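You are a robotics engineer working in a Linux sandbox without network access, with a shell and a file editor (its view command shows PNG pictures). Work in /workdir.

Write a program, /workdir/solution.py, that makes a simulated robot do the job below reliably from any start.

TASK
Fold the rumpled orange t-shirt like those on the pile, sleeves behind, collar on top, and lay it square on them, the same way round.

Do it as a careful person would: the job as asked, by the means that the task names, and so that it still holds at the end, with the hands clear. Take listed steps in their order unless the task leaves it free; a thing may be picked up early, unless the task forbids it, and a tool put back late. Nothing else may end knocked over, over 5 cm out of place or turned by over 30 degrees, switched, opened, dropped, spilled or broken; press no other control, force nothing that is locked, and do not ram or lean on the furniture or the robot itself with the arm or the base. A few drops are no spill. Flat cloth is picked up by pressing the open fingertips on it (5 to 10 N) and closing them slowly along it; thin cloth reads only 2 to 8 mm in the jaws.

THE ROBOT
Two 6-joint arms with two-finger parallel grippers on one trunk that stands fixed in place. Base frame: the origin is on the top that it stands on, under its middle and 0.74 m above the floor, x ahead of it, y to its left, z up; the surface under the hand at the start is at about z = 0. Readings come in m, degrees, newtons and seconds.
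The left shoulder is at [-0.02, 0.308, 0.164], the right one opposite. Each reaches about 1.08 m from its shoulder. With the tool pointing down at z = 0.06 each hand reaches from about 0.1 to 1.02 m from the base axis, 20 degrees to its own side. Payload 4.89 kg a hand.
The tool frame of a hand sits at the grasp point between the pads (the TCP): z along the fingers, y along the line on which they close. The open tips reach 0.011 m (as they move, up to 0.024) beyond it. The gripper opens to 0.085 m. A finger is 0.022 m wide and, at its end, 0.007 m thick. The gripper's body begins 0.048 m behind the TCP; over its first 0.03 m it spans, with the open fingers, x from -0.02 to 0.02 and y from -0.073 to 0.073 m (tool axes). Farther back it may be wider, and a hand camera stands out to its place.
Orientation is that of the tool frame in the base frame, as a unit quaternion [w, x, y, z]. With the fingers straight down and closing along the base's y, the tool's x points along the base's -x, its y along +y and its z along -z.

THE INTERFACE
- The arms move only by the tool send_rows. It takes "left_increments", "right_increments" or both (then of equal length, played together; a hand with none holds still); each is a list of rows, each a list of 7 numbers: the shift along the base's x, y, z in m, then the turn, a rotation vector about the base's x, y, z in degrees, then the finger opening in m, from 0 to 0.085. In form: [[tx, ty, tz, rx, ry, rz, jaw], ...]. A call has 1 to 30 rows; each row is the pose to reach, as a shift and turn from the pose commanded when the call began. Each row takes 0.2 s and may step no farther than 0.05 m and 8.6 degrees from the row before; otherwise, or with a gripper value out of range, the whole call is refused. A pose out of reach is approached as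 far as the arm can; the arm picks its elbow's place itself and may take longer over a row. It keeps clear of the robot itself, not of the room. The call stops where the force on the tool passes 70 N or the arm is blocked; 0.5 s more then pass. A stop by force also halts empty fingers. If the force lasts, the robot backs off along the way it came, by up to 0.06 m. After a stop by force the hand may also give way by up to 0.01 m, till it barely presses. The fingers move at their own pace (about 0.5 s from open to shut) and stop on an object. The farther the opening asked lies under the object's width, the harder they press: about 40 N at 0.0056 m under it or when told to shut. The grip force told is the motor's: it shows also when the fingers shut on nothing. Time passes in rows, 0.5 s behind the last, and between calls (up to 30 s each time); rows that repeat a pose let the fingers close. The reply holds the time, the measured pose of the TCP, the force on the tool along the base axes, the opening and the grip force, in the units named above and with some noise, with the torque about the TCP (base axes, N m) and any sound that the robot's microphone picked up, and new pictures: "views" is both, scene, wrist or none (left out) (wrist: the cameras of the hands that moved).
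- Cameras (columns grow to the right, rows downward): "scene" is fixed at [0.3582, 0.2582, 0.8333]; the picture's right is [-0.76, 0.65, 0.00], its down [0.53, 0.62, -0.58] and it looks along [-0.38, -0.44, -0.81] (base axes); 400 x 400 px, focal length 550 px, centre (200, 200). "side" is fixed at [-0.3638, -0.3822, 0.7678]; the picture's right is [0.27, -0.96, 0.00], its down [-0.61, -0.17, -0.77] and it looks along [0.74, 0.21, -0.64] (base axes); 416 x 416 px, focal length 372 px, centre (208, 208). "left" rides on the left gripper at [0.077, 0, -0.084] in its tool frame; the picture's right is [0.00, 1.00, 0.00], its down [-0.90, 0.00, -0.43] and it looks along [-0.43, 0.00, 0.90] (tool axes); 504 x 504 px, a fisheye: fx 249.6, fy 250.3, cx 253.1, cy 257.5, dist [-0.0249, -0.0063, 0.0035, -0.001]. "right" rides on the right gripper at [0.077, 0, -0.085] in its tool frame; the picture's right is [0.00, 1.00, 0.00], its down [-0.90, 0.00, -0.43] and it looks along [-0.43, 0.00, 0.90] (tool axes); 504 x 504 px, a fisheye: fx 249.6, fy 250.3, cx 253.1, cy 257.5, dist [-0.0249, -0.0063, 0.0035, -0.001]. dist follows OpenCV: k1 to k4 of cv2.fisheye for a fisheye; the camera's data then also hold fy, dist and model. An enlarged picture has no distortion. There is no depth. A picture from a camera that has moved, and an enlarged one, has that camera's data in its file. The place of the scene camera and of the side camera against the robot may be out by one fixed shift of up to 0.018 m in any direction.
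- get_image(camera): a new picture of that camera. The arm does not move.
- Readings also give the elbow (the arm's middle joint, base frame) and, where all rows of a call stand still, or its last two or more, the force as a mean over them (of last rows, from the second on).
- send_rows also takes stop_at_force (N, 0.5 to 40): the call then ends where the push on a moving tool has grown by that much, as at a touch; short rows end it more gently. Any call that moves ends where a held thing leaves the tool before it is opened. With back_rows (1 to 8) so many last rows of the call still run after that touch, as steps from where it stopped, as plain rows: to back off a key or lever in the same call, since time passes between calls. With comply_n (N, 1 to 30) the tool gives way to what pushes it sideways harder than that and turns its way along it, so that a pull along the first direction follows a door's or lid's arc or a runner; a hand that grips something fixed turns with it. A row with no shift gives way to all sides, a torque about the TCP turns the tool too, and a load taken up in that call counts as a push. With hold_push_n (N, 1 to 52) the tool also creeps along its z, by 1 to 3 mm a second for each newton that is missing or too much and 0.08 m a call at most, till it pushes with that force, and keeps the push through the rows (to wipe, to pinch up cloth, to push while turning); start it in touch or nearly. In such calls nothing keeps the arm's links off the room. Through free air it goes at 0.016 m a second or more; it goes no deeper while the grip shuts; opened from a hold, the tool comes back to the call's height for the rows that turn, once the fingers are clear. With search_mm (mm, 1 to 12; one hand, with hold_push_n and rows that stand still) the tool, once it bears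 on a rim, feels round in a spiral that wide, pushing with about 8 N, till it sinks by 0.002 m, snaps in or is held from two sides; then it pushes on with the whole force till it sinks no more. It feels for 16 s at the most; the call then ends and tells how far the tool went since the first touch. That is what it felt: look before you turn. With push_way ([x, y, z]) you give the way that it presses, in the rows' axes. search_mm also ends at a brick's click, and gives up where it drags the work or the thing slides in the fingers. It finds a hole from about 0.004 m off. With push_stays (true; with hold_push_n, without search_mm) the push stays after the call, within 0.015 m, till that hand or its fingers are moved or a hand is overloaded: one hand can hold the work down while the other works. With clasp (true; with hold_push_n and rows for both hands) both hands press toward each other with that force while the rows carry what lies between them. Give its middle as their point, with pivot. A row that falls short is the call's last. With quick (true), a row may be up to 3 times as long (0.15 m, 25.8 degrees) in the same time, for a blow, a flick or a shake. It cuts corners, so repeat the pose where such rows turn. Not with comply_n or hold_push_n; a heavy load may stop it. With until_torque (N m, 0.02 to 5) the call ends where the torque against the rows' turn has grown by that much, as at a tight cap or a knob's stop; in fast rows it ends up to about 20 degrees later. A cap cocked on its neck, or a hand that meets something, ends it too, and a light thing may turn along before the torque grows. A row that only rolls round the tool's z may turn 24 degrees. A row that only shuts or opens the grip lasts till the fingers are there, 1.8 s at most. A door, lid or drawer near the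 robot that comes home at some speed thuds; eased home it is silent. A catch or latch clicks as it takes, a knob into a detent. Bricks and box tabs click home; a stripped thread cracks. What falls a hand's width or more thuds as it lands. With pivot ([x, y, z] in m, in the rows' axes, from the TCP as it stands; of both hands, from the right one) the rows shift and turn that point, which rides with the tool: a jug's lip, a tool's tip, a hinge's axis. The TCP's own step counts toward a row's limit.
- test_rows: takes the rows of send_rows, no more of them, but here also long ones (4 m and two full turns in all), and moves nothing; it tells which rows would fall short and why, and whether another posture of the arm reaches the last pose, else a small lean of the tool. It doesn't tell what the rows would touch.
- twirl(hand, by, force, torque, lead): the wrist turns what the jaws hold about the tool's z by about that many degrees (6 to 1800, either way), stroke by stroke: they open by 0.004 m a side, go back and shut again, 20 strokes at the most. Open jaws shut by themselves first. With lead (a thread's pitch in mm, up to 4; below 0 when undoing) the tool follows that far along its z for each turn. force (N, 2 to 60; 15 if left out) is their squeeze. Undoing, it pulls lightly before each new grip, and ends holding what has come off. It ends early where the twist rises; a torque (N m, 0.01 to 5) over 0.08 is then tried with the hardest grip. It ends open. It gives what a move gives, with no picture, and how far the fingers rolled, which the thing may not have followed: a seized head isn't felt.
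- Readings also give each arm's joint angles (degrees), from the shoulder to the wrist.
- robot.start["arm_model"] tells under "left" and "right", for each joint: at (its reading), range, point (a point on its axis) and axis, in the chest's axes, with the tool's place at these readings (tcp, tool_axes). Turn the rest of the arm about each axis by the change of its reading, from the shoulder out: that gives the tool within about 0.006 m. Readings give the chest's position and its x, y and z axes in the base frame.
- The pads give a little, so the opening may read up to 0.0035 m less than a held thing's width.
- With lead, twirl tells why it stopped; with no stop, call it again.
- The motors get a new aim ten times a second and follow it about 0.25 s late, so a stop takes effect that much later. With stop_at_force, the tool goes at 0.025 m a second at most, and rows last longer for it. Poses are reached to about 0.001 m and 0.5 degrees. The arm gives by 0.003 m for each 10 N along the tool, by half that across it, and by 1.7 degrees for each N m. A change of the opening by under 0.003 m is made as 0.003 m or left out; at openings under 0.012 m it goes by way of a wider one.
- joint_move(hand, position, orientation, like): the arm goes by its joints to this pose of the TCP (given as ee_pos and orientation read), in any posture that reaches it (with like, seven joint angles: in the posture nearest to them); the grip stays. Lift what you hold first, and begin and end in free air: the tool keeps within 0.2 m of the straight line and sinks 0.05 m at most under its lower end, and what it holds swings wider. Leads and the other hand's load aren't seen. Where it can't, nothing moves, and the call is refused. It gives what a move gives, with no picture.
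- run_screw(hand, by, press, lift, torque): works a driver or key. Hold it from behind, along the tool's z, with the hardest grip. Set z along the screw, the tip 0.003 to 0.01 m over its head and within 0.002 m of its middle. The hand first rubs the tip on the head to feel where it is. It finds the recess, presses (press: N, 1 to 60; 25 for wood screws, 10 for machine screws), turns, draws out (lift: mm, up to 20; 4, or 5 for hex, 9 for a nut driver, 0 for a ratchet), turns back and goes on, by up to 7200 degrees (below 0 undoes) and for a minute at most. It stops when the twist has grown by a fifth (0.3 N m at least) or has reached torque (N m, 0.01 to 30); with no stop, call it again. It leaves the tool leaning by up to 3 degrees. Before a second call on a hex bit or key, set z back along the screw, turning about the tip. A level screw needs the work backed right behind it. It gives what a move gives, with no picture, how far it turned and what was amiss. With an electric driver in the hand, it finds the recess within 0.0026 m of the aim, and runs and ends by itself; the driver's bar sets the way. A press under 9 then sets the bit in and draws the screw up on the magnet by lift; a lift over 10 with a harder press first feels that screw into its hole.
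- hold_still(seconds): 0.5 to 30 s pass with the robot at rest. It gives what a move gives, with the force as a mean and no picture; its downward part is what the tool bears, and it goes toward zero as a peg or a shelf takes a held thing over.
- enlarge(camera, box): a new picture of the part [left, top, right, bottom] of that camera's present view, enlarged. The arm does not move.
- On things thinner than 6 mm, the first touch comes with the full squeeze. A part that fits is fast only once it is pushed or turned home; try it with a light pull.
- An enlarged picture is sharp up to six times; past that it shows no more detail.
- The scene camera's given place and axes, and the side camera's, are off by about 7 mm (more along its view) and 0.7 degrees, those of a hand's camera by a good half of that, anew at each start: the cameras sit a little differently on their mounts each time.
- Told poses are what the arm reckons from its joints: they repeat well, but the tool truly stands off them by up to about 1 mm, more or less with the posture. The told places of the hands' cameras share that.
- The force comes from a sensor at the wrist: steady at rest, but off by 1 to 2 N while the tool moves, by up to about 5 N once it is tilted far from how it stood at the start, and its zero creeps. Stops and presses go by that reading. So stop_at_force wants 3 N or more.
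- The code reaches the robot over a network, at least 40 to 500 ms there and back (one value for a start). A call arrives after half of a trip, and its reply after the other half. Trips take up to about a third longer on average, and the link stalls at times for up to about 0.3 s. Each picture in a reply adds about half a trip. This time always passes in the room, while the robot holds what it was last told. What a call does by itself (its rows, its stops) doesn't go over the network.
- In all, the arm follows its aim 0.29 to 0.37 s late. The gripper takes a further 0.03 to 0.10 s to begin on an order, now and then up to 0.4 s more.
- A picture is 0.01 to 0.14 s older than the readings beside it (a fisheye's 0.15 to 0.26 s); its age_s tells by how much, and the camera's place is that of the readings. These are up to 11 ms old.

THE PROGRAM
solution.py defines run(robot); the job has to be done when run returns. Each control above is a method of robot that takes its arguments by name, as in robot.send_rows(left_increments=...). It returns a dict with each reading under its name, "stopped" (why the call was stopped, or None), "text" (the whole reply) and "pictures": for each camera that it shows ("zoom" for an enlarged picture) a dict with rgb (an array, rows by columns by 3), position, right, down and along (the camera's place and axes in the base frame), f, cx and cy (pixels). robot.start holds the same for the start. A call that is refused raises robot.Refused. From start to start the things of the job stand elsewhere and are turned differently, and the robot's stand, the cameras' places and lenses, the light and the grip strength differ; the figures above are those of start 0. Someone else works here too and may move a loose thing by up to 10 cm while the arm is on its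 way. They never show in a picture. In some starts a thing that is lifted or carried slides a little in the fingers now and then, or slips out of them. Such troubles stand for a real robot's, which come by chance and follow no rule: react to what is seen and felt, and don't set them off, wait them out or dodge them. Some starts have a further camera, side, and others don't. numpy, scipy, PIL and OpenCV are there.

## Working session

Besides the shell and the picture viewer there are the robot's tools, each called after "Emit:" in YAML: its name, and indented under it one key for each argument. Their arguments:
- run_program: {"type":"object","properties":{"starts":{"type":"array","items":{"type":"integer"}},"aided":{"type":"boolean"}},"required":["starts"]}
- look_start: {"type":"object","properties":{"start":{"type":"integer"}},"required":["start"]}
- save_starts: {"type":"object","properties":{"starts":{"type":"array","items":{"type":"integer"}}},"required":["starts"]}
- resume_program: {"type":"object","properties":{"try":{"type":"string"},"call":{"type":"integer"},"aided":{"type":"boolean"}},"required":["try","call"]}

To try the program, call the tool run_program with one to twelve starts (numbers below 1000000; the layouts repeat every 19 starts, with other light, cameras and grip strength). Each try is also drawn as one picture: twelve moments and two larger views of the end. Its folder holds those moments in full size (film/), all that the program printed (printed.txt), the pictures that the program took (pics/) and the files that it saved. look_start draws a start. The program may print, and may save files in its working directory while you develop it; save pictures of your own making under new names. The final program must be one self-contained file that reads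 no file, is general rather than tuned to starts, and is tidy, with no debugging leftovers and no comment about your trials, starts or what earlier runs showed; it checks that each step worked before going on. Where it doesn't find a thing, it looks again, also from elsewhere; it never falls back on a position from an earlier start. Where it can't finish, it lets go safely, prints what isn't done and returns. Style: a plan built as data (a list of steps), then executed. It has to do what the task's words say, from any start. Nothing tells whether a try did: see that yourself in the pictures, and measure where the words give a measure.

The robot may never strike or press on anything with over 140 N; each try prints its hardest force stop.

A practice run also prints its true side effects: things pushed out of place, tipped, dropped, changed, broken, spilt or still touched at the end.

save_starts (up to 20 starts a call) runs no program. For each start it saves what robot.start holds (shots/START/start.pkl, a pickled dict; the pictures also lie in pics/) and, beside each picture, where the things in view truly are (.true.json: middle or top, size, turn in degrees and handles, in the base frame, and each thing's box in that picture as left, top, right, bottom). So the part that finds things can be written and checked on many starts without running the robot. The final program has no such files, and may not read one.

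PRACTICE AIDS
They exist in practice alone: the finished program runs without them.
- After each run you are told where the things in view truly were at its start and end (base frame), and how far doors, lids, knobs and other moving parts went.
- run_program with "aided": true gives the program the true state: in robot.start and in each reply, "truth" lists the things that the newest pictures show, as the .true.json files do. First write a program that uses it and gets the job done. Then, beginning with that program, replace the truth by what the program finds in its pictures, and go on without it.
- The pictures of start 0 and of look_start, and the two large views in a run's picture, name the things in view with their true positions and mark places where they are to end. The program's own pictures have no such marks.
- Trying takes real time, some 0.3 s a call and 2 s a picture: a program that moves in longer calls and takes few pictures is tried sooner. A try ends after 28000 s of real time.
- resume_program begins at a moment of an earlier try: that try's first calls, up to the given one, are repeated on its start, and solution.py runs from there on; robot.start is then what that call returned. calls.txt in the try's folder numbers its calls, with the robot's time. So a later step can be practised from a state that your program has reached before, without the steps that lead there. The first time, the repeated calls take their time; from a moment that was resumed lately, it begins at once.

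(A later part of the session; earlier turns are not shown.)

View /workdir/v/a.png

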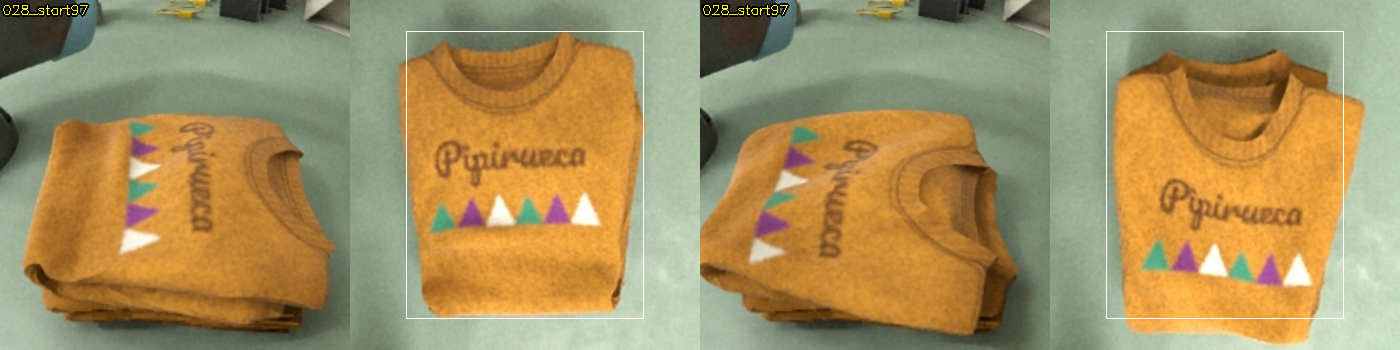

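```bash
cd /workdir; wc -l src/*.py; cat mk.sh; cat src/a_head.py src/b_arm.py
```

```text
   39 src/a_head.py
  108 src/b_arm.py
  322 src/c_move.py
  204 src/d_see.py
  448 src/e_job.py
   56 src/f_plan.py
 1177 total
#!/bin/bash
# usage: mk.sh exp [state pickles]  -> solution.py from src + dev/exp.py + dev/tail.py
cd /workdir; e=$1; shift; cat src/[a-y]_*.py dev/$e.py dev/tail.py > solution.py
[ $# -gt 0 ] && python3 -c "
import sys,pickle,base64
print('STATES=%r'%base64.b64encode(pickle.dumps([pickle.load(open(f,'rb')) for f in sys.argv[1:]])))" "$@" >> solution.py
exit 0
"""Fold the rumpled orange t-shirt like those on the pile and lay it square on top of them.

Lengths are in metres and angles in degrees, in the robot's base frame.
"""
from dataclasses import dataclass, field, replace
from itertools import combinations, permutations, product

import cv2
import numpy as np
from scipy import ndimage
from scipy.optimize import least_squares
from scipy.spatial.transform import Rotation

HANDS = ("left", "right")


class Setback(Exception):
    """A step did not turn out as it should."""


def unit(v):
    return np.asarray(v, float) / np.linalg.norm(v)


def heading(v):
    return float(np.degrees(np.arctan2(v[1], v[0])))


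def toward(angle):
    return np.array([np.cos(np.radians(angle)), np.sin(np.radians(angle))])


def nearest_turn(angle, reference, period=360):
    return (angle - reference + period / 2) % period - period / 2 + reference


def at(xy, z):
    return np.array([xy[0], xy[1], z], float)


# ---------------------------------------------------------------- the arms' shape

SHOULDER = np.array([0.06, -0.42, 0.164])    # of the right arm; the left one is its mirror image
UPPER_ARM, FOREARM = 0.425, 0.392
TIP = 0.0225                                 # from the TCP to the fingertips
UP = np.array([0.0, 0.0, 1.0])
LINKS = ("base", "shoulder", "upper", "elbow", "fore", "wrist1", "wrist2",
         "hand", "knuckles", "camera", "box", "fingers")
RADII = np.array([0.072, 0.062, 0.055, 0.062, 0.048, 0.052, 0.048, 0.042, 0.022, 0.03, 0.025, 0.012])
GUARD_RADII = np.array([0.076, 0.07, 0.081, 0.094, 0.052, 0.057, 0.047, 0.046, 0.025, 0.025, 0.026, 0.033])
OWN_GAPS = np.array([[0.145, 0.145, 0.14, 0.14, 0.106, 0.105, 0.125, 0.128],      # from the base, shoulder and upper arm
                     [0.14, 0.14, 0.13, 0.129, 0.088, 0.083, 0.1, 0.108],         # to the forearm and all after it
                     [0.0, 0.142, 0.121, 0.132, 0.111, 0.102, 0.111, 0.118]])
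MAST = np.array([[[0, 0, 0], [0, 0, 0.07]], [[-0.08, 0, 0.1], [0.045, 0, 0.1]], [[0, 0, 0.1], [-0.12, 0, 0.9]]])
MAST_RADII = np.array([0.045, 0.032, 0.025])


def base_of(hand):
    return SHOULDER[:2] * [1, -1 if hand == "left" else 1]


def attitude(yaw, lean):
    """Tool orientations: fingers down, turned by yaw, then leant toward the level vector lean (its length the angle)."""
    yaw, lean = np.atleast_1d(yaw), np.atleast_2d(lean)
    tilt = Rotation.from_rotvec(np.c_[lean[:, 1], -lean[:, 0], np.zeros(len(lean))], degrees=True)
    return tilt * Rotation.from_rotvec(np.outer(yaw, UP), degrees=True) * Rotation.from_quat([0, 1, 0, 0])


def arm_shape(hand, tips, yaws, leans):
    """The links' centre lines (poses, links, 2, 3), the room left to the joints' limits and the arm's heading."""
    mirror = np.array([1, -1 if hand == "left" else 1, 1])
    axes = attitude(yaws, leans).as_matrix()
    x, y, z = (axes[:, :, k] * mirror for k in range(3))
    tcp = tips * mirror - TIP * z
    wrist = tcp - 0.242 * z
    radius = np.linalg.norm((wrist - SHOULDER)[:, :2], axis=1)
    swing = np.arctan2(*(wrist - SHOULDER)[:, 1::-1].T) - np.arcsin(np.minimum(0.134 / radius, 1))
    ahead = np.c_[np.cos(swing), np.sin(swing), 0 * swing]
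    aside = np.cross(UP, ahead)
    bend = np.cross(z, aside)
    bend /= np.linalg.norm(bend, axis=1, keepdims=True)
    fifth = wrist - 0.1 * bend
    fourth = fifth - 0.127 * aside
    out, rise = ((fourth - SHOULDER) * ahead).sum(1), fourth[:, 2] - SHOULDER[2]
    reach = np.hypot(out, rise)
    knee = np.arccos(np.clip((reach ** 2 - UPPER_ARM ** 2 - FOREARM ** 2) / (2 * UPPER_ARM * FOREARM), -1, 1))
    lift = np.arctan2(out, rise) - np.arctan2(FOREARM * np.sin(knee), UPPER_ARM + FOREARM * np.cos(knee))
    root = SHOULDER + 0 * ahead
    elbow = root + UPPER_ARM * (np.sin(lift)[:, None] * ahead + np.cos(lift)[:, None] * UP)
    box = tcp - 0.1 * z - 0.045 * x
    lines = np.array([(root * [1, 1, 0], root), (root, root + 0.16 * aside),
                      (root + 0.138 * aside, elbow + 0.138 * aside), (elbow + 0.16 * aside, elbow - 0.01 * aside),
                      (elbow + 0.007 * aside, fourth), (fourth - 0.02 * aside, fifth), (fifth - 0.02 * bend, wrist),
                      (wrist - 0.02 * z, tcp - 0.075 * z), (tcp - 0.06 * z + 0.05 * y, tcp - 0.06 * z - 0.05 * y),
                      (tcp - 0.11 * z + 0.03 * x, tcp - 0.09 * z + 0.085 * x), (box, box),
                      (tcp - 0.075 * z, tcp + 0.012 * z)]).transpose(2, 0, 1, 3)
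    swing = np.degrees(swing) * mirror[1]
    roll = np.degrees(np.arctan2(-(x * np.cross(z, bend)).sum(1), -(x * bend).sum(1))) * mirror[1]
    roll = np.abs(nearest_turn(roll, swing - yaws))
    room = np.min([radius - 0.15, UPPER_ARM + FOREARM - 0.004 - reach, reach - 0.12, (172 - roll) / 400], axis=0)
    return lines * mirror, room, swing


def gap(one, other):
    """The distance between line segments (..., 2, 3)."""
    u, v = one[..., 1, :] - one[..., 0, :], other[..., 1, :] - other[..., 0, :]
    w = one[..., 0, :] - other[..., 0, :]
    uu, uv, vv, uw, vw = (np.einsum("...k,...k", a, b) for a, b in ((u, u), (u, v), (v, v), (u, w), (v, w)))
    s = np.clip((uv * vw - vv * uw) / (uu * vv - uv * uv + 1e-12), 0, 1)
    t = np.clip((uv * s + vw) / (vv + 1e-12), 0, 1)
    s = np.clip((uv * t - uw) / (uu + 1e-12), 0, 1)
    apart = w + s[..., None] * u - t[..., None] * v
    return np.sqrt(np.einsum("...k,...k", apart, apart))


@dataclass
class Room:
    """What the arms must keep off: the wall ahead, and boxes (middle, heading, half sizes) on the table."""
    wall: float = np.inf
    boxes: dict = field(default_factory=dict)
    caution: float = 0.0

    def height_at(self, spot):
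        return max([0.0] + [half[2] for middle, turn, half in self.boxes.values()
                            if (np.abs(np.array([toward(turn), toward(turn + 90)]) @ (spot - middle)) < half[:2] + 0.04).all()])

    def clearance(self, hand, tips, yaws, leans, other):
        """How much room each pose leaves; other holds the other arm's lines at each pose."""
        lines, room, _ = arm_shape(hand, tips, yaws, leans)
        outer = LINKS.index("fore")
        margins = [room, (gap(lines[:, :3, None], lines[:, None, outer:]) - OWN_GAPS).min((1, 2)) - self.caution]
        margins.append((gap(lines[:, outer:, None], MAST) - RADII[outer:, None] - MAST_RADII).min((1, 2)) - 0.015 - self.caution)
        few = slice(None, None, 1 + len(lines) // 120)
        spare = gap(lines[few, :, None], other[few, None]).min(0) - GUARD_RADII[:, None] - GUARD_RADII
        mine, theirs = np.nonzero(spare < max(0.2, spare.min() + 0.01))
        margins.append((gap(lines[:, mine], other[:, theirs]) - GUARD_RADII[mine] - GUARD_RADII[theirs]).min(1) - self.caution)
        margins.append((self.wall - lines[..., 0].max(2) - RADII).min(1) - 0.012)
        margins.append((lines[:, outer:-1, :, 2].min(2) - RADII[outer:-1]).min(1) - 0.005)
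        ends = np.concatenate([lines[:, outer:-1], lines[:, outer:-1].mean(2, keepdims=True)], 2)
        for middle, turn, half in self.boxes.values():
            shift = ends[..., :2] - middle
            beyond = np.stack([np.abs(shift @ toward(turn)), np.abs(shift @ toward(turn + 90)), ends[..., 2]], -1) - half
            distance = np.linalg.norm(np.maximum(beyond, 0), axis=-1) + np.minimum(beyond.max(-1), 0)
            margins.append((distance.min(2) - RADII[outer:-1]).min(1) - 0.005 - self.caution)
        self.margins = margins  # DEV
        return np.min(margins, axis=0)
```

```bash
cd /workdir; cat src/c_move.py
```

```text
# ---------------------------------------------------------------- moving

ROW_TIME, ROW_TURN, ROWS_A_CALL = 0.2, 8.0, 30
SPEED = 0.22
NODE_SPACING = 0.08
LEANS = np.array([(a, b) for a in range(-48, 49, 8) for b in range(-48, 49, 8) if np.hypot(a, b) <= 51], float)
PINCH_OPENING, PINCH_FORCE, HOVER = 0.04, 6.0, 0.07
PUSH_OPENING, PUSH_LEVEL = 0.068, -0.0045      # jaws this wide are shorter: the level puts their tips just over the table
FINGER_HALF, RUN_UP, OVER_PILE = 0.011, 0.025, 0.11
WIDE_OPEN, THINNEST_CLOTH = 0.085, 0.001


@dataclass
class Way:
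    """A pose on a hand's way. Where yaw or jaw is None it stays as it is; where lean is None it is planned."""
    tip: np.ndarray
    yaw: float = None
    lean: np.ndarray = None
    jaw: float = None
    liked: tuple = (0.0, 0.0)
    speed: float = SPEED


@dataclass
class Pinch:
    """Where to take the cloth: the jaws close along the heading across, give or take slack.

    later holds the ways that the hand will go with the cloth, their yaw counted from that of the pinch.
    """
    spot: np.ndarray
    across: float
    slack: float = 20
    height: float = 0.004
    later: list = ()
    liked: tuple = (0.0, 0.0)
    opening: float = PINCH_OPENING
    force: float = PINCH_FORCE
    thinnest: float = 0.0015


class Arms:
    """Moves both arms, leaning the tools so that the links keep clear of each other and of the room."""

    def __init__(self, robot):
        self.robot = robot
        self.reading = robot.start
        self.room = Room()
        self.jaw = {hand: min(WIDE_OPEN, robot.start[hand + "_width"]) for hand in HANDS}
        self.holding = {}

    def rotation(self, hand):
        w, x, y, z = self.reading[hand + "_orientation"]
        return Rotation.from_quat([x, y, z, w])

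    def pose(self, hand):
        rotation = self.rotation(hand)
        fingers = rotation.apply(UP)
        lean = fingers[:2] / max(np.hypot(*fingers[:2]), 1e-9) * np.degrees(np.arccos(min(1.0, -fingers[2])))
        yaw = heading((attitude(0, lean)[0] * attitude(0, [0, 0])[0].inv()).inv().apply(rotation.apply([-1, 0, 0])))
        tip = np.array(self.reading[hand + "_ee_pos"]) + TIP * fingers
        swing = arm_shape(hand, tip[None], [yaw], [lean])[2][0]
        return Way(tip, nearest_turn(yaw, swing), lean, self.jaw[hand])

    def tip(self, hand):
        return self.pose(hand).tip

    def nodes(self, ways, starts):
        """Cuts the hands' ways into equally many short legs."""
        nodes = {hand: [starts[hand]] for hand in HANDS}
        for k in range(max(len(way) for way in ways.values())):
            goals = {}
            for hand in HANDS:
                last = nodes[hand][-1]
                goal = ways[hand][k] if k < len(ways.get(hand, ())) else last
                goals[hand] = replace(goal, yaw=last.yaw if goal.yaw is None else goal.yaw,
                                      jaw=last.jaw if goal.jaw is None else goal.jaw)
            lasts = {hand: nodes[hand][-1] for hand in HANDS}
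            legs = max(1, *(int(np.ceil(max(np.linalg.norm(goals[h].tip - lasts[h].tip) / NODE_SPACING,
                                            abs(goals[h].yaw - lasts[h].yaw) / 35))) for h in HANDS))
            for hand in HANDS:
                last, goal = lasts[hand], goals[hand]
                for share in np.arange(1, legs + 1) / legs:
                    nodes[hand].append(replace(goal, tip=last.tip + share * (goal.tip - last.tip),
                                               yaw=last.yaw + share * (goal.yaw - last.yaw),
                                               jaw=last.jaw + share * (goal.jaw - last.jaw),
                                               lean=goal.lean if share == 1 or goal.lean is last.lean else None))
        return nodes

    def best_leans(self, hand, nodes, others):
        """The smoothest leans that keep the hand's nodes clear, with their cost and their clearances."""
        choices = [LEANS if node.lean is None else np.atleast_2d(node.lean) for node in nodes]
        which = np.repeat(np.arange(len(nodes)), [len(choice) for choice in choices])
        leans = np.vstack(choices)
        other = arm_shape(HANDS[hand == "left"], np.array([n.tip for n in others]), np.array([n.yaw for n in others]),
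                          np.array([n.liked if n.lean is None else np.atleast_2d(n.lean)[0] for n in others]))[0]
        margin = self.room.clearance(hand, np.array([n.tip for n in nodes])[which],
                                     np.array([n.yaw for n in nodes])[which], leans, other[which])
        cost = (((leans - np.array([n.liked for n in nodes])[which]) / 20) ** 2).sum(1) \
            + (np.maximum(0.02 - margin, 0) / 0.008) ** 2 + (np.maximum(-margin, 0) / 0.002) ** 2
        total, back = cost[which == 0], []
        for k in range(1, len(nodes)):
            step = total[:, None] + (((choices[k - 1][:, None] - choices[k]) / 12) ** 2).sum(2)
            back.append(step.argmin(0))
            total = step.min(0) + cost[which == k]
        picks = [total.argmin()]
        for pointers in reversed(back):
            picks.insert(0, pointers[picks[0]])
        planned = [replace(node, lean=choice[pick]) for node, choice, pick in zip(nodes, choices, picks)]
        return planned, total.min(), np.array([margin[which == k][pick] for k, pick in enumerate(picks)])

    def plan(self, ways, starts=None):
        """The hands' ways as nodes with leans, and the least clearance, not counting what is lacking at the start."""
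        nodes = self.nodes(ways, starts or {hand: self.pose(hand) for hand in HANDS})
        planned, least = dict(nodes), {}
        for hand in list(ways) * len(ways):
            if least.get(hand, -1) < 0.005:
                planned[hand], _, margins = self.best_leans(hand, nodes[hand], planned[HANDS[hand == "left"]])
                least[hand] = margins[1:].min() - min(0, margins[0])
        return {hand: planned[hand] for hand in ways}, min(least.values())

    def move(self, ways, **options):
        """Takes the hands along their ways together."""
        planned, least = self.plan(ways)
        if least < -0.02 - self.room.caution:
            raise Setback("there is no clear way for the arms")
        times = [0.0]
        for k in range(1, len(next(iter(planned.values())))):
            legs = [(nodes[k - 1], nodes[k]) for nodes in planned.values()]
            turns = [np.hypot(b.yaw - a.yaw, np.linalg.norm(b.lean - a.lean)) * 1.05 for a, b in legs]
            lengths = [(np.linalg.norm(b.tip - a.tip) + TIP * np.radians(np.linalg.norm(b.lean - a.lean))) / b.speed
                       for a, b in legs]
            times.append(times[-1] + max(0.1, *lengths, max(turns) / ROW_TURN * ROW_TIME))
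        moments = np.linspace(0, times[-1], int(np.ceil(times[-1] / ROW_TIME - 1e-6)) + 1)[1:]
        rows = {}
        for hand, nodes in planned.items():
            table = np.array([[*n.tip, n.yaw, *n.lean, n.jaw] for n in nodes])
            rows[hand] = np.stack([np.interp(moments, times, column) for column in table.T], 1)
        return self.play(rows, **options)

    def play(self, rows, **options):
        """Sends rows of tip, yaw, lean and jaw, and checks that the hands got there and still hold their cloth."""
        origin = {hand: (np.array(self.reading[hand + "_ee_pos"]), self.rotation(hand)) for hand in rows}
        for first in range(0, len(next(iter(rows.values()))), ROWS_A_CALL):
            increments = {}
            for hand, table in rows.items():
                part = table[first:first + ROWS_A_CALL]
                turns = attitude(part[:, 3], part[:, 4:6])
                places = part[:, :3] - TIP * turns.apply(UP)
                increments[hand + "_increments"] = np.c_[places - origin[hand][0],
                                                         (turns * origin[hand][1].inv()).as_rotvec(degrees=True),
                                                         np.clip(part[:, 6], 0, WIDE_OPEN)].tolist()
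                origin[hand], self.jaw[hand] = (places[-1], turns[-1]), part[-1, 6]
            self.reading = self.robot.send_rows(views="none", **increments, **options)
            short = max(np.linalg.norm(origin[hand][0] - self.reading[hand + "_ee_pos"]) for hand in rows)
            if "leant on" in self.reading["text"] or short > 0.012 and not options:
                self.check_grips()
                self.room.caution += 0.008
                raise Setback("an arm did not get through: " + str(self.reading["stopped"] or "too little room"))
        return self.reading

    def on_the_spot(self, hands, lifts, jaw=None):
        """Rows that only lift the hands from where they are."""
        poses = {hand: self.pose(hand) for hand in hands}
        return {hand: np.array([[*pose.tip + lift * UP, pose.yaw, *pose.lean, pose.jaw if jaw is None else jaw]
                                for lift in lifts]) for hand, pose in poses.items()}

    def free_way(self, hand, goal):
        """A way through the air to the goal: up, round the arm's own base, and down."""
        start = self.pose(hand)
        base = base_of(hand)
        a, b = start.tip[:2] - base, goal.tip[:2] - base
        if np.linalg.norm(a - b) < 0.02:
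            return [goal]
        floor = 0.14 if np.linalg.norm(a - b) > 0.1 else min(start.tip[2], goal.tip[2]) + 0.04
        ways = []
        for share in (0.1, 0.5, 0.9):
            spot = a + share * (b - a)
            spot *= max(1, min(0.27, max(np.linalg.norm(a), np.linalg.norm(b)) + 0.05 * (share == 0.5)) / np.linalg.norm(spot)) \
                if share == 0.5 else 1
            ways.append(Way(at(base + spot, max(floor, start.tip[2] + share * (goal.tip[2] - start.tip[2]))),
                            start.yaw + share * (goal.yaw - start.yaw), jaw=goal.jaw, liked=goal.liked, speed=0.24))
        return ways + [goal]

    def move_in_turn(self, ways):
        """Moves the hands together where that is safe, else one after the other."""
        if len(ways) == 1 or self.plan(ways)[1] > -0.003:
            self.move(ways)
        else:
            for hand in sorted(ways, key=lambda h: -self.plan({h: ways[h]})[1]):
                self.move({hand: ways[hand]})

    def travel(self, goals):
        """Brings empty hands to their goals."""
        self.move_in_turn({hand: self.free_way(hand, goal) for hand, goal in goals.items()})

    def choose_pinches(self, pinches):
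        """For each pinch the pose that suits it and the ways after it best."""
        starts = {hand: self.pose(hand) for hand in HANDS}
        for hand, pinch in pinches.items():
            starts[hand] = Way(at(pinch.spot, pinch.height), pinch.across - 90, np.array(pinch.liked), 0.0)
        chosen = {}
        for hand, pinch in pinches.items():
            swing = arm_shape(hand, starts[hand].tip[None], [0.0], [[0, 0]])[2][0]
            options = []
            for off in np.linspace(-pinch.slack, pinch.slack, 2 * int(pinch.slack // 25) + 3):
                for flip in (-90, 90):
                    yaw = nearest_turn(pinch.across + flip + off, swing)
                    first = replace(starts[hand], yaw=yaw, liked=pinch.liked,
                                    lean=np.outer(np.arange(-32, 33, 8), toward(yaw)))
                    ways = {h: [replace(way, yaw=(yaw if h == hand else starts[h].yaw) + (way.yaw or 0))
                                for way in p.later] or [first if h == hand else starts[h]] for h, p in pinches.items()}
                    nodes = self.nodes(ways, {**starts, hand: first})
                    keep = np.unique(np.linspace(0, len(nodes[hand]) - 1, 6).round().astype(int))
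                    planned, cost, _ = self.best_leans(hand, *([nodes[h][k] for k in keep]
                                                               for h in (hand, HANDS[hand == "left"])))
                    effort = abs(yaw - self.pose(hand).yaw) / 120 + 2 * (off / max(pinch.slack, 1)) ** 2
                    options.append((cost + effort, planned[0]))
            starts[hand] = chosen[hand] = min(options, key=lambda option: option[0])[1]
        return chosen

    def can_pinch(self, hand, pinch):
        pose = self.choose_pinches({hand: pinch})[hand]
        return self.best_leans(hand, [pose], [self.pose(HANDS[hand == "left"])])[2][0] > 0

    def press(self, hands, force):
        """Lets the fingertips sink until they bear on the cloth."""
        for _ in range(3):
            self.play(self.on_the_spot(hands, [0] * 4), hold_push_n=force, push_way=[0, 0, -1])
            hands = [hand for hand in hands if self.reading[hand + "_ft_force"][2] < 0.4 * force]
            if not hands:
                break

    def pinch(self, pinches, inward):
        """Presses the open fingertips on the cloth and closes them; a hand that gets too little tries farther inward."""
        poses = self.choose_pinches(pinches)
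        ways = {}
        for hand, pose in poses.items():
            low = replace(pose, tip=pose.tip + 0.004 * UP, jaw=pinches[hand].opening, speed=0.15)
            hover = replace(low, tip=pose.tip + HOVER * UP, lean=None, liked=tuple(pose.lean), speed=SPEED)
            ways[hand] = self.free_way(hand, hover) + [low]
        self.move_in_turn(ways)
        self.holding.update({hand: pose.yaw for hand, pose in poses.items()})
        hands = list(pinches)
        for attempt in range(1, 4):
            self.press(hands, max(pinches[hand].force for hand in hands) + 2 * (attempt > 1))
            self.play(self.on_the_spot(hands, [0.0005], jaw=0.0))
            hands = [hand for hand in hands if self.reading[hand + "_width"] < pinches[hand].thinnest]
            if not hands or attempt == 3:
                break
            for hand in hands:
                low = ways[hand][-1]
                self.play(self.on_the_spot([hand], [0.002], jaw=low.jaw))
                tip = low.tip + at(0.006 * attempt * unit(inward - low.tip[:2]), 0)
                self.move({hand: [replace(low, tip=self.tip(hand) + 0.02 * UP), replace(low, tip=tip + 0.015 * UP), replace(low, tip=tip)]})
        self.check_grips()

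    def check_grips(self):
        for hand in self.holding:
            if self.reading[hand + "_width"] < THINNEST_CLOTH:
                raise Setback(f"the {hand} hand holds no cloth")

    def carry(self, ways):
        """Moves hands that hold cloth; the ways' yaws count from those of the pinches."""
        self.move({hand: [replace(w, yaw=None if w.yaw is None else self.holding[hand] + w.yaw) for w in way]
                   for hand, way in ways.items()})
        self.check_grips()

    def let_go(self, opening=PINCH_OPENING, sweep=(0.0, 0.0), hands=None):
        """Opens the jaws and draws them off the cloth, first along the level sweep and then up."""
        hands = hands or list(self.holding)
        for hand in hands:
            del self.holding[hand]
        self.play(self.on_the_spot(hands, [0.0005], jaw=opening))
        poses = {hand: self.pose(hand) for hand in hands}
        self.move({hand: [Way(pose.tip + at(0.7 * np.array(sweep), 0.012), liked=tuple(pose.lean), speed=0.12),
                          Way(pose.tip + at(sweep, 0.07), liked=tuple(pose.lean / 2))] for hand, pose in poses.items()})

    def break_off(self):
        """Lowers what is held to where it cannot fall, lets it go, and takes low hands straight up."""
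        tips = {hand: self.tip(hand) for hand in self.holding}
        if tips:
            self.move({hand: [Way(at(tip, min(tip[2], 0.03 + self.room.height_at(tip[:2]))))] for hand, tip in tips.items()})
            self.let_go()
        for hand in HANDS:
            tip = self.tip(hand)
            if tip[2] < OVER_PILE - 0.02:
                self.move({hand: [Way(at(tip, OVER_PILE), liked=tuple(self.pose(hand).lean), speed=0.1)]})

    def pushing_pose(self, hand, touch, facing, shift):
        """The best pose for both open fingertips to push low on a side, leaning so that they go first, and its cost.

        Close to its own base the arm gains room by touching off the middle and by leaning a little sideways.
        """
        ahead, left, other = toward(facing), toward(facing + 90), self.pose(HANDS[hand == "left"])
        outward = left * np.sign(left @ (touch - base_of(hand)))
        swing = arm_shape(hand, at(touch + shift / 2, 0)[None], [0.0], [[0, 0]])[2][0]
        flip, forward, aside, off = np.array(list(product((0, 180), (8, 11, 14, 18), (0, 3), (0, 0.012, 0.022, 0.03)))).T
        yaws, leans = nearest_turn(facing + flip, swing), np.outer(forward, ahead) - np.outer(aside, outward)
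        rise = np.radians(FINGER_HALF * forward + (PUSH_OPENING / 2 + 0.007) * aside)
        tips = np.c_[touch - FINGER_HALF * ahead + np.outer(off, outward), rise + PUSH_LEVEL]
        track = np.linspace(at(-RUN_UP * ahead, 0), at(shift, 0), 10)
        track = np.vstack([track, track[[0, -1]] + OVER_PILE * UP])
        others = arm_shape(HANDS[hand == "left"], other.tip[None], [other.yaw], [other.lean])[0]
        margins = self.room.clearance(hand, (tips[:, None] + track).reshape(-1, 3), np.repeat(yaws, len(track)),
                                      np.repeat(leans, len(track), 0), np.repeat(others, len(tips) * len(track), 0))
        margins = margins.reshape(len(tips), -1).min(1)
        costs = (np.maximum(0.006 - margins, 0) / 0.003) ** 2 + (np.maximum(2 * rise - 0.006, 0) / 0.001) ** 2 \
            + (off / 0.015) ** 2 + ((forward - 20) / 8) ** 2 + np.abs(yaws - self.pose(hand).yaw) / 360
        best = costs.argmin()
        self.push_note = (forward[best], aside[best], off[best], flip[best], margins[best].round(3))  # DEV
        return Way(tips[best], yaws[best], leans[best], PUSH_OPENING), costs[best]

    def slide(self, hand, touch, facing, shift):
        """Pushes a thing by the shift, touching its side at touch."""
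        pose, _ = self.pushing_pose(hand, touch, facing, shift)
        print("   push", round(facing), "off", round(nearest_turn(heading(shift) - facing, 0)), np.linalg.norm(shift).round(3), *self.push_note)  # DEV
        back, forth = at(-RUN_UP * toward(facing), 0), at(shift, 0)
        ways = [replace(pose, tip=pose.tip + offset, speed=speed) for offset, speed in (
            (back + OVER_PILE * UP, SPEED), (back + 0.02 * UP, 0.18), (back, 0.08), (0, 0.06), (forth, 0.1),
            (forth + back + 0.005 * UP, 0.06), (forth + back + OVER_PILE * UP, SPEED))]
        self.move({hand: self.free_way(hand, ways[0]) + ways[1:]})
```

```bash
cd /workdir; cat src/d_see.py src/f_plan.py; cat dev/e17.py dev/tail.py
```

```text
# ---------------------------------------------------------------- seeing

CELL = 0.002
GRID = np.stack(np.meshgrid(np.arange(-0.14, 0.8, CELL), np.arange(-1.05, 0.3, CELL), indexing="ij"), -1)
CLOTH_HEIGHT, PILE_HEIGHT = 0.005, 0.062
HALF_BODY, SHIRT_LENGTH = 0.161, 0.42
NECKLINE = np.array([(0.0, -0.016), (0.025, -0.013), (0.043, -0.006), (0.054, -0.001), (0.064, -0.011), (0.085, -0.022)])


def pixels(picture, points):
    """Where points of the room lie in a picture."""
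    x, y, z = ((points - np.asarray(picture["position"])) @ np.asarray(picture[axis]) for axis in ("right", "down", "along"))
    angle = np.arctan2(np.hypot(x, y), z)
    if picture.get("model") == "fisheye":
        radius = angle * np.polyval([*picture["dist"][::-1], 1], angle ** 2)
    else:
        radius = np.tan(np.minimum(angle, 1.2))
    scale = np.where(angle < 1.2, radius, 100) / np.maximum(np.hypot(x, y), 1e-9)
    return np.stack([picture["cx"] + picture["f"] * scale * x, picture["cy"] + picture.get("fy", picture["f"]) * scale * y], -1)


def disc(radius):
    cells = int(round(radius / CELL))
    return cv2.getStructuringElement(cv2.MORPH_ELLIPSE, (2 * cells + 1, 2 * cells + 1))


def grown(mask, radius):
    """The mask widened by the radius, or narrowed where that is negative."""
    return (cv2.dilate if radius > 0 else cv2.erode)(mask.astype(np.uint8), disc(abs(radius))) > 0


def sample(image, points):
    cells = (np.asarray(points) - GRID[0, 0]) / CELL
    return ndimage.map_coordinates(image, np.moveaxis(np.atleast_2d(cells), -1, 0), order=1, mode="nearest")


@dataclass
class Frame:
    """A place and a direction on the table: v runs along the direction, u to its right."""
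    origin: np.ndarray
    turn: float

    @property
    def axes(self):
        return np.array([toward(self.turn - 90), toward(self.turn)])

    def world(self, uv):
        return self.origin + np.asarray(uv, float) @ self.axes

    def local(self, xy):
        return (np.asarray(xy) - self.origin) @ self.axes.T


@dataclass
class Slab(Frame):
    """A rectangle about its middle, with its width and length."""
    size: np.ndarray = None


class TopView:
    """A picture laid flat on a level at the given height."""

    def __init__(self, picture, height):
        self.camera, self.height = np.asarray(picture["position"]), height
        places = pixels(picture, np.dstack([GRID, np.full(GRID.shape[:2], height)])).astype(np.float32)
        self.rgb = cv2.remap(picture["rgb"].astype(np.float32), places, None, cv2.INTER_LINEAR)
        smooth = cv2.GaussianBlur(self.rgb, (0, 0), 0.7)
        self.light = smooth.sum(2) + 1
        red, green, blue = np.moveaxis(smooth, 2, 0) / self.light
        self.redness = red - green
        self.purple = (blue - green > 0.04) & (self.redness > 0.04) & (self.light > 90)
        hue = np.degrees(np.arctan2(np.sqrt(3) * (green - blue), 2 * red - green - blue))
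        vivid = (red - blue > 0.27) & (hue > 10) & (hue < 45) & (self.light > 70)
        self.orange = np.zeros_like(vivid)
        if vivid.any():
            core = grown(grown(vivid & (hue < np.median(hue[vivid]) + 7), -0.004), 0.01)
            self.orange = core & (self.redness > 0.42 * np.median(self.redness[vivid])) & (self.light > 30)

    def shade(self, slab, top):
        """The cells that a block on the table hides from the camera."""
        corners = slab.world(np.array([(-1, -1), (-1, 1), (1, 1), (1, -1)]) * (slab.size / 2 + 0.02))
        cast = [self.camera[:2] + (corners - self.camera[:2]) * (self.camera[2] - self.height) / (self.camera[2] - z)
                for z in (0, top)]
        hull = cv2.convexHull(((np.vstack(cast) - GRID[0, 0]) / CELL)[:, ::-1].round().astype(np.int32))
        return cv2.fillConvexPoly(np.zeros(GRID.shape[:2], np.uint8), hull, 1) > 0

    def patches(self, pile=None):
        """The orange things in view, the largest first, leaving out the pile."""
        mask = self.orange if pile is None else self.orange & ~self.shade(pile, PILE_HEIGHT)
        labels, count = ndimage.label(ndimage.binary_fill_holes(mask | self.purple & grown(mask, 0.008)))
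        areas = np.bincount(labels.ravel())[1:] * CELL ** 2
        return [Patch(self, labels == k + 1) for k in np.argsort(-areas) if areas[k] > 0.008]

    def wall(self):
        """How far ahead the table ends at the wall, or None."""
        rows = GRID[:, 0, 0] > 0.4
        lit = np.where(self.light > 90, self.redness, np.nan)[rows][:, (GRID[0, :, 1] > -0.85) & (GRID[0, :, 1] < -0.1)]
        profile = np.ma.median(np.ma.masked_invalid(lit), axis=1).filled(0)
        rise = ndimage.gaussian_filter1d(profile, 1.5, order=1) / CELL
        return GRID[rows, 0, 0][rise.argmax()] if rise.max() > 1 else None

    def clear_until(self, near, far):
        """How far to the left the table is bare, or bears only the shirt, in a band of distances ahead."""
        band = (GRID[..., 0] > near) & (GRID[..., 0] < far)
        table = band & (np.abs(GRID[..., 1] + 0.15) < 0.15) & ~self.orange
        light, greyish = self.light / np.median(self.light[table]), self.redness > np.median(self.redness[table]) + 0.02
        thing = ((light < 0.53) | greyish & (light > 0.75)) & ~grown(ndimage.binary_fill_holes(self.orange), 0.025)
        taken = grown(band & thing & (GRID[..., 1] > -0.15), -0.006)
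        return GRID[taken, 1].min() - 0.006 if taken.any() else GRID[0, -1, 1]


class Patch:
    """One orange thing in a top view."""

    def __init__(self, view, mask):
        self.view, self.mask = view, mask
        self.points = GRID[mask]
        self.area, self.middle = len(self.points) * CELL ** 2, self.points.mean(0)
        inside, outside = ndimage.distance_transform_edt(mask), ndimage.distance_transform_edt(~mask)
        self.depth = ndimage.gaussian_filter((inside - outside + 0.5 - mask) * CELL, 0.8)
        contour = max(cv2.findContours(mask.astype(np.uint8), cv2.RETR_EXTERNAL, cv2.CHAIN_APPROX_NONE)[0], key=len)
        self.outline = GRID[contour[:, 0, 1], contour[:, 0, 0]]
        self.whole = (sample(ndimage.minimum_filter(view.light, 7), self.outline) < 20).mean() < 0.03
        self.printed = GRID[view.purple & mask]
        self.face_up = len(self.printed) * CELL ** 2 > 5e-5

    def corners(self, reach=0.04):
        """The outline's corners as (place, angle, outward heading), the sharpest first."""
        kernel = disc(reach) / disc(reach).sum()
        angles = 360 * sample(cv2.filter2D(self.mask.astype(np.float32), -1, kernel), self.outline)
        found = []
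        for k in np.argsort(angles):
            place = self.outline[k]
            if angles[k] < 150 and all(np.linalg.norm(place - other[0]) > reach for other in found):
                near = self.points[np.linalg.norm(self.points - place, axis=1) < reach]
                found.append((place, angles[k], heading(place - near.mean(0))))
        return found

    def slab(self, turn=None):
        """The rectangle that the patch fills, turned its long way or about as given, and how well it fills it."""
        def bounds(angle):
            return np.percentile(Frame(self.middle, angle).local(self.points[::3]), [0.7, 99.3], axis=0)
        angles = np.arange(0, 90.0) if turn is None else turn + np.arange(-25, 25, 0.5)
        areas = ndimage.gaussian_filter1d([np.ptp(bounds(angle), axis=0).prod() for angle in angles], 2, mode="nearest")
        best = angles[areas.argmin()]
        if turn is None and np.diff(np.ptp(bounds(best), axis=0))[0] < 0:
            best += 90
        frame, ends = Frame(self.middle, best), bounds(best)
        size = np.ptp(ends, axis=0) + 0.005
        return Slab(frame.world(ends.mean(0)), best, size), self.area / size.prod()

    def folded(self):
        """As a folded shirt, turned toward its collar: the print lies nearer the fold. None if it is no such thing."""
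        slab, fill = self.slab()
        if fill < 0.87 or not self.face_up or not 1.1 < slab.size[1] / slab.size[0] < 1.45:
            return None
        return replace(slab, turn=nearest_turn(slab.turn + 180 * (slab.local(self.printed.mean(0))[1] > 0), 0))

    def outermost(self, frame, side, low, high):
        """The outermost point on one side of the frame's axis between two lengths along it."""
        uv = frame.local(self.outline)
        uv = uv[(uv[:, 1] >= low) & (uv[:, 1] <= high)]
        if not len(uv):
            raise Setback("the shirt is not where it should be")
        return uv[side * uv[:, 0] > (side * uv[:, 0]).max() - 0.004].mean(0) + [side * 0.002, 0]

    def hem(self, guess=None):
        """Two neighbouring corners with a straight edge of a hem's length between them, as a Slab pointing up the shirt."""
        options = []
        for (a, angle_a, _), (b, angle_b, _) in combinations(self.corners(0.03), 2):
            width = np.linalg.norm(a - b)
            frame = Slab((a + b) / 2, heading(b - a) + 90, np.array([width, 0]))
            if frame.local(self.middle)[1] < 0:
                frame.turn += 180
            crooked = np.abs(sample(self.depth, np.linspace(a, b, 20))).mean()
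            body = sample(self.depth, frame.world([(u * width, v) for u in (-0.4, 0, 0.4) for v in (0.03, 0.07)])).min()
            if 0.24 < width < 0.35 and crooked < 0.012 and body > 0:
                doubt = crooked / 0.004 + abs(width - 0.31) / 0.03 + (abs(angle_a - 95) + abs(angle_b - 95)) / 30
                options.append((doubt + (0 if guess is None else abs(nearest_turn(frame.turn, guess) - guess) / 20), frame))
        return min(options, key=lambda option: option[0])[1] if options else None

    def neck(self, guess):
        """Fits the neckline to the outline near the guess: the place between its two points, and the misfit."""
        us = np.linspace(-0.075, 0.075, 51)
        line = np.c_[us, np.interp(np.abs(us), *NECKLINE.T)]
        top = guess.local(self.outline)[:, 1].max()

        def misses(x):
            return np.r_[sample(self.depth, Frame(x[:2], x[2]).world(line)), (x[2] - guess.turn) / 4000]

        fits = [least_squares(misses, [*guess.world([shift, top]), guess.turn], x_scale=[1, 1, 500], loss="soft_l1", f_scale=0.002)
                for shift in np.arange(-0.04, 0.05, 0.02)]
        best = min(fits, key=lambda fit: fit.cost)
        return best.x[:2], np.abs(best.fun).mean()

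    def reach(self, frame, axis, sign, low, high):
        """How far the outline lies along one of the frame's axes, in the mean over a band of the other."""
        uv = frame.local(self.outline)
        band = uv[(uv[:, 1 - axis] >= low) & (uv[:, 1 - axis] <= high), axis]
        if not len(band):
            raise Setback("the shirt is not where it should be")
        return np.median(band[sign * band > sign * (band.max() + band.min()) / 2 - 1e-6]) + sign * CELL / 2


# ---------------------------------------------------------------- the plan

@dataclass
class Step:
    """Something to do, the test of its result, and the test of whether it can be tried again after a setback."""
    name: str
    act: callable
    done: callable = lambda job: True
    repeatable: callable = None


PLAN = [
    Step("survey the table and the pile", Job.survey),
    Step("make room on the table", Job.make_room),
    Step("shake the shirt out", Job.shake_out, Job.hem_shows),
    Step("spread it face down", Job.spread, Job.lies_flat, lambda job: job.hem_shows() and not job.cloth.face_up),
    Step("fold the far side in", lambda job: job.fold_side(1), lambda job: job.sides_folded(1), Job.lies_long),
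    Step("fold the near side in", lambda job: job.fold_side(-1), lambda job: job.sides_folded(-1, 1), lambda job: job.sides_folded(1)),
    Step("fold the hem up", Job.fold_up, Job.is_packet, lambda job: job.sides_folded(-1, 1)),
    Step("slide the pile out to both hands", Job.fetch_pile, Job.pile_at_hand, Job.is_packet),
    Step("lay the shirt on the pile", Job.stack, Job.lies_square, Job.pile_at_hand),
    Step("slide the pile back", Job.return_pile, Job.pile_is_home),
    Step("take the hands clear", Job.withdraw),
]
AFRESH, TRIES_A_STEP, SETBACKS = 1, 3, 12


def attempt(job, action, *tests):
    """Runs an action and its tests, and tells whether all went well."""
    try:
        action(job)
        return all(test(job) for test in tests)
    except (Setback, job.robot.Refused) as trouble:
        print("Setback:", trouble)
        return False


def execute(job):
    index = tries = setbacks = 0
    while index < len(PLAN) and setbacks < SETBACKS:
        step = PLAN[index]
        ok = attempt(job, step.act, step.done)
        print("STEP", step.name, ok)  # DEV
        if ok:
            job.robot.mark(job, index)  # DEV
            index, tries, job.arms.room.caution = index + 1, 0, 0.0
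            continue
        tries, setbacks = tries + 1, setbacks + 1
        attempt(job, Job.recover)
        if step.repeatable and (tries == TRIES_A_STEP or not attempt(job, Job.look, step.repeatable)):
            index, tries = AFRESH, 0
    if index < len(PLAN):
        attempt(job, Job.withdraw)
        print("Not done:", "; ".join(step.name for step in PLAN[index:]))

def trial(robot,fake=False):
    j=Job(robot); sv=PLAN[0].act
    def survey(j):
        sv(j); h=int(1e4*sum(np.abs(robot.start['left_ee_pos']+robot.start['right_ee_pos'])))
        j.variant=dict(taper=(0.01,0.025,0.04)[h%3]); print('VARIANT',j.variant,j.pile,j.neck_place); print('SURVEYED',robot.n)
    PLAN[0].act=survey
    globals()['SETBACKS']=4
    execute(j)

# ================= development only
import base64, sys, builtins, pickle, re, time, traceback
def print(*a):
    with open("log.txt","a") as f: builtins.print(*a,file=f)
class Spy:
    def __init__(s,r): s.r=r; s.start=r.start; s.Refused=r.Refused; s.n=0; s.k=0; s.k0=0; s.t=0; s.side=True; s.truth=r.start.get('truth'); s.cpu=time.process_time()
    def __getattr__(s,name):
        f=getattr(s.r,name)
        def call(**kw):
            t0=time.time(); cpu=time.process_time()-s.cpu; rep=f(**kw); s.k+=1; s.t=rep.get('t',s.t)
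            if rep.get('truth'): s.truth=rep['truth']
            if 'left_ee_pos' in rep and name!='get_image':
                n=max([len(v) for k,v in kw.items() if 'incr' in k] or [0])
                print(f"#{s.k} t={rep['t']:.1f} real={time.time()-t0:.0f} cpu={cpu:.1f} n={n}",*[f"{h[0].upper()} {np.round(rep[h+'_ee_pos'],3).tolist()} F{rep[h+'_ft_force']} w{rep[h+'_width']} g{rep[h+'_finger_force']}" for h in HANDS if h+'_increments' in kw or n==0],(rep['stopped'] or '')[:70])
                for l in rep['text'].split('\n'):
                    if not re.match(r't:|(left|right)_|chest|(left |right )?joints allow|stopped in row . .(left|right) hand.: the force on the tool ch',l): print('   !',l[:200])
            for c,p in (rep.get('pictures') or {}).items():
                s.n+=1; pickle.dump((p,rep.get('truth')),open(f'p{s.n:03d}_{c}.pkl','wb')); print(f'#{s.k} pic',s.n,c,*[(t['centre'],t.get('yaw')) for t in rep.get('truth') or [] if 'folded' in t['name'] and abs(p['position'][2]-0.387)<0.02])
            s.cpu=time.process_time()
            return rep
        return call
    def mark(s,j,name):
        print('MARK',name,'call',s.k+getattr(s,'k0',0))
        st={k:((type(v).__name__,vars(v)) if isinstance(v,(Frame,Room)) else v) for k,v in vars(j).items() if k not in ('robot','arms','cloth','top')}
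        st['room']=('Room',{k:v for k,v in vars(j.arms.room).items() if k!='margins'}); st['call']=s.k+getattr(s,'k0',0)
        pickle.dump((s.t,st),open(f'state_{name}.pkl','wb'))
    def restore(s):
        j=Job(s); t,st=min(pickle.loads(base64.b64decode(STATES)),key=lambda a:abs(a[0]-s.start['t'])); print('restored',t,s.start['t'])
        for k,v in st.items():
            if isinstance(v,tuple) and isinstance(v[0],str): v=globals()[v[0]](**v[1])
            if k=='room': j.arms.room=v
            elif k=='call': s.k0=v
            else: setattr(j,k,v)
        if j.pile: j.note_pile(j.pile)
        return j
    def snap(s,*cams):
        for c in cams:
            try: s.r.get_image(camera=c); s.k+=1
            except Exception as e: print('snap',c,e)
    def shirt(s):
        return {k:np.array(v) for t in s.truth if t['name']=='orange t-shirt' for k,v in t.items()}
_plan=Arms.plan
def _spyplan(s,*a,**k):
    r=_plan(s,*a,**k)
    if r[1]<-0.002 and sys._getframe(1).f_code.co_name=='move':
        for h,ns in r[0].items():
            o=HANDS[h=='left']; on=r[0].get(o) or [s.pose(o)]*len(ns); f=lambda n:(np.array([q.tip for q in n]),np.array([q.yaw for q in n]),np.array([q.lean for q in n]))
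            m=s.room.clearance(h,*f(ns),arm_shape(o,*f(on))[0]); k=m.argmin(); M=np.array(s.room.margins)[:,k]
            if m[k]<-0.002: print('   clearance %.3f'%m[k],[f.name for f in traceback.extract_stack()[-6:-2] if f.name not in ('trial','fold','run','<module>')],h,f'node {k}/{len(ns)-1}',(['joint','own','mast','other','wall','table']+list(s.room.boxes))[M.argmin()],ns[k].tip.round(2),int(ns[k].yaw),ns[k].lean.round())
    return r
Arms.plan=_spyplan
def run(robot):
    try: trial(Spy(robot))
    except Exception: print(traceback.format_exc())
```

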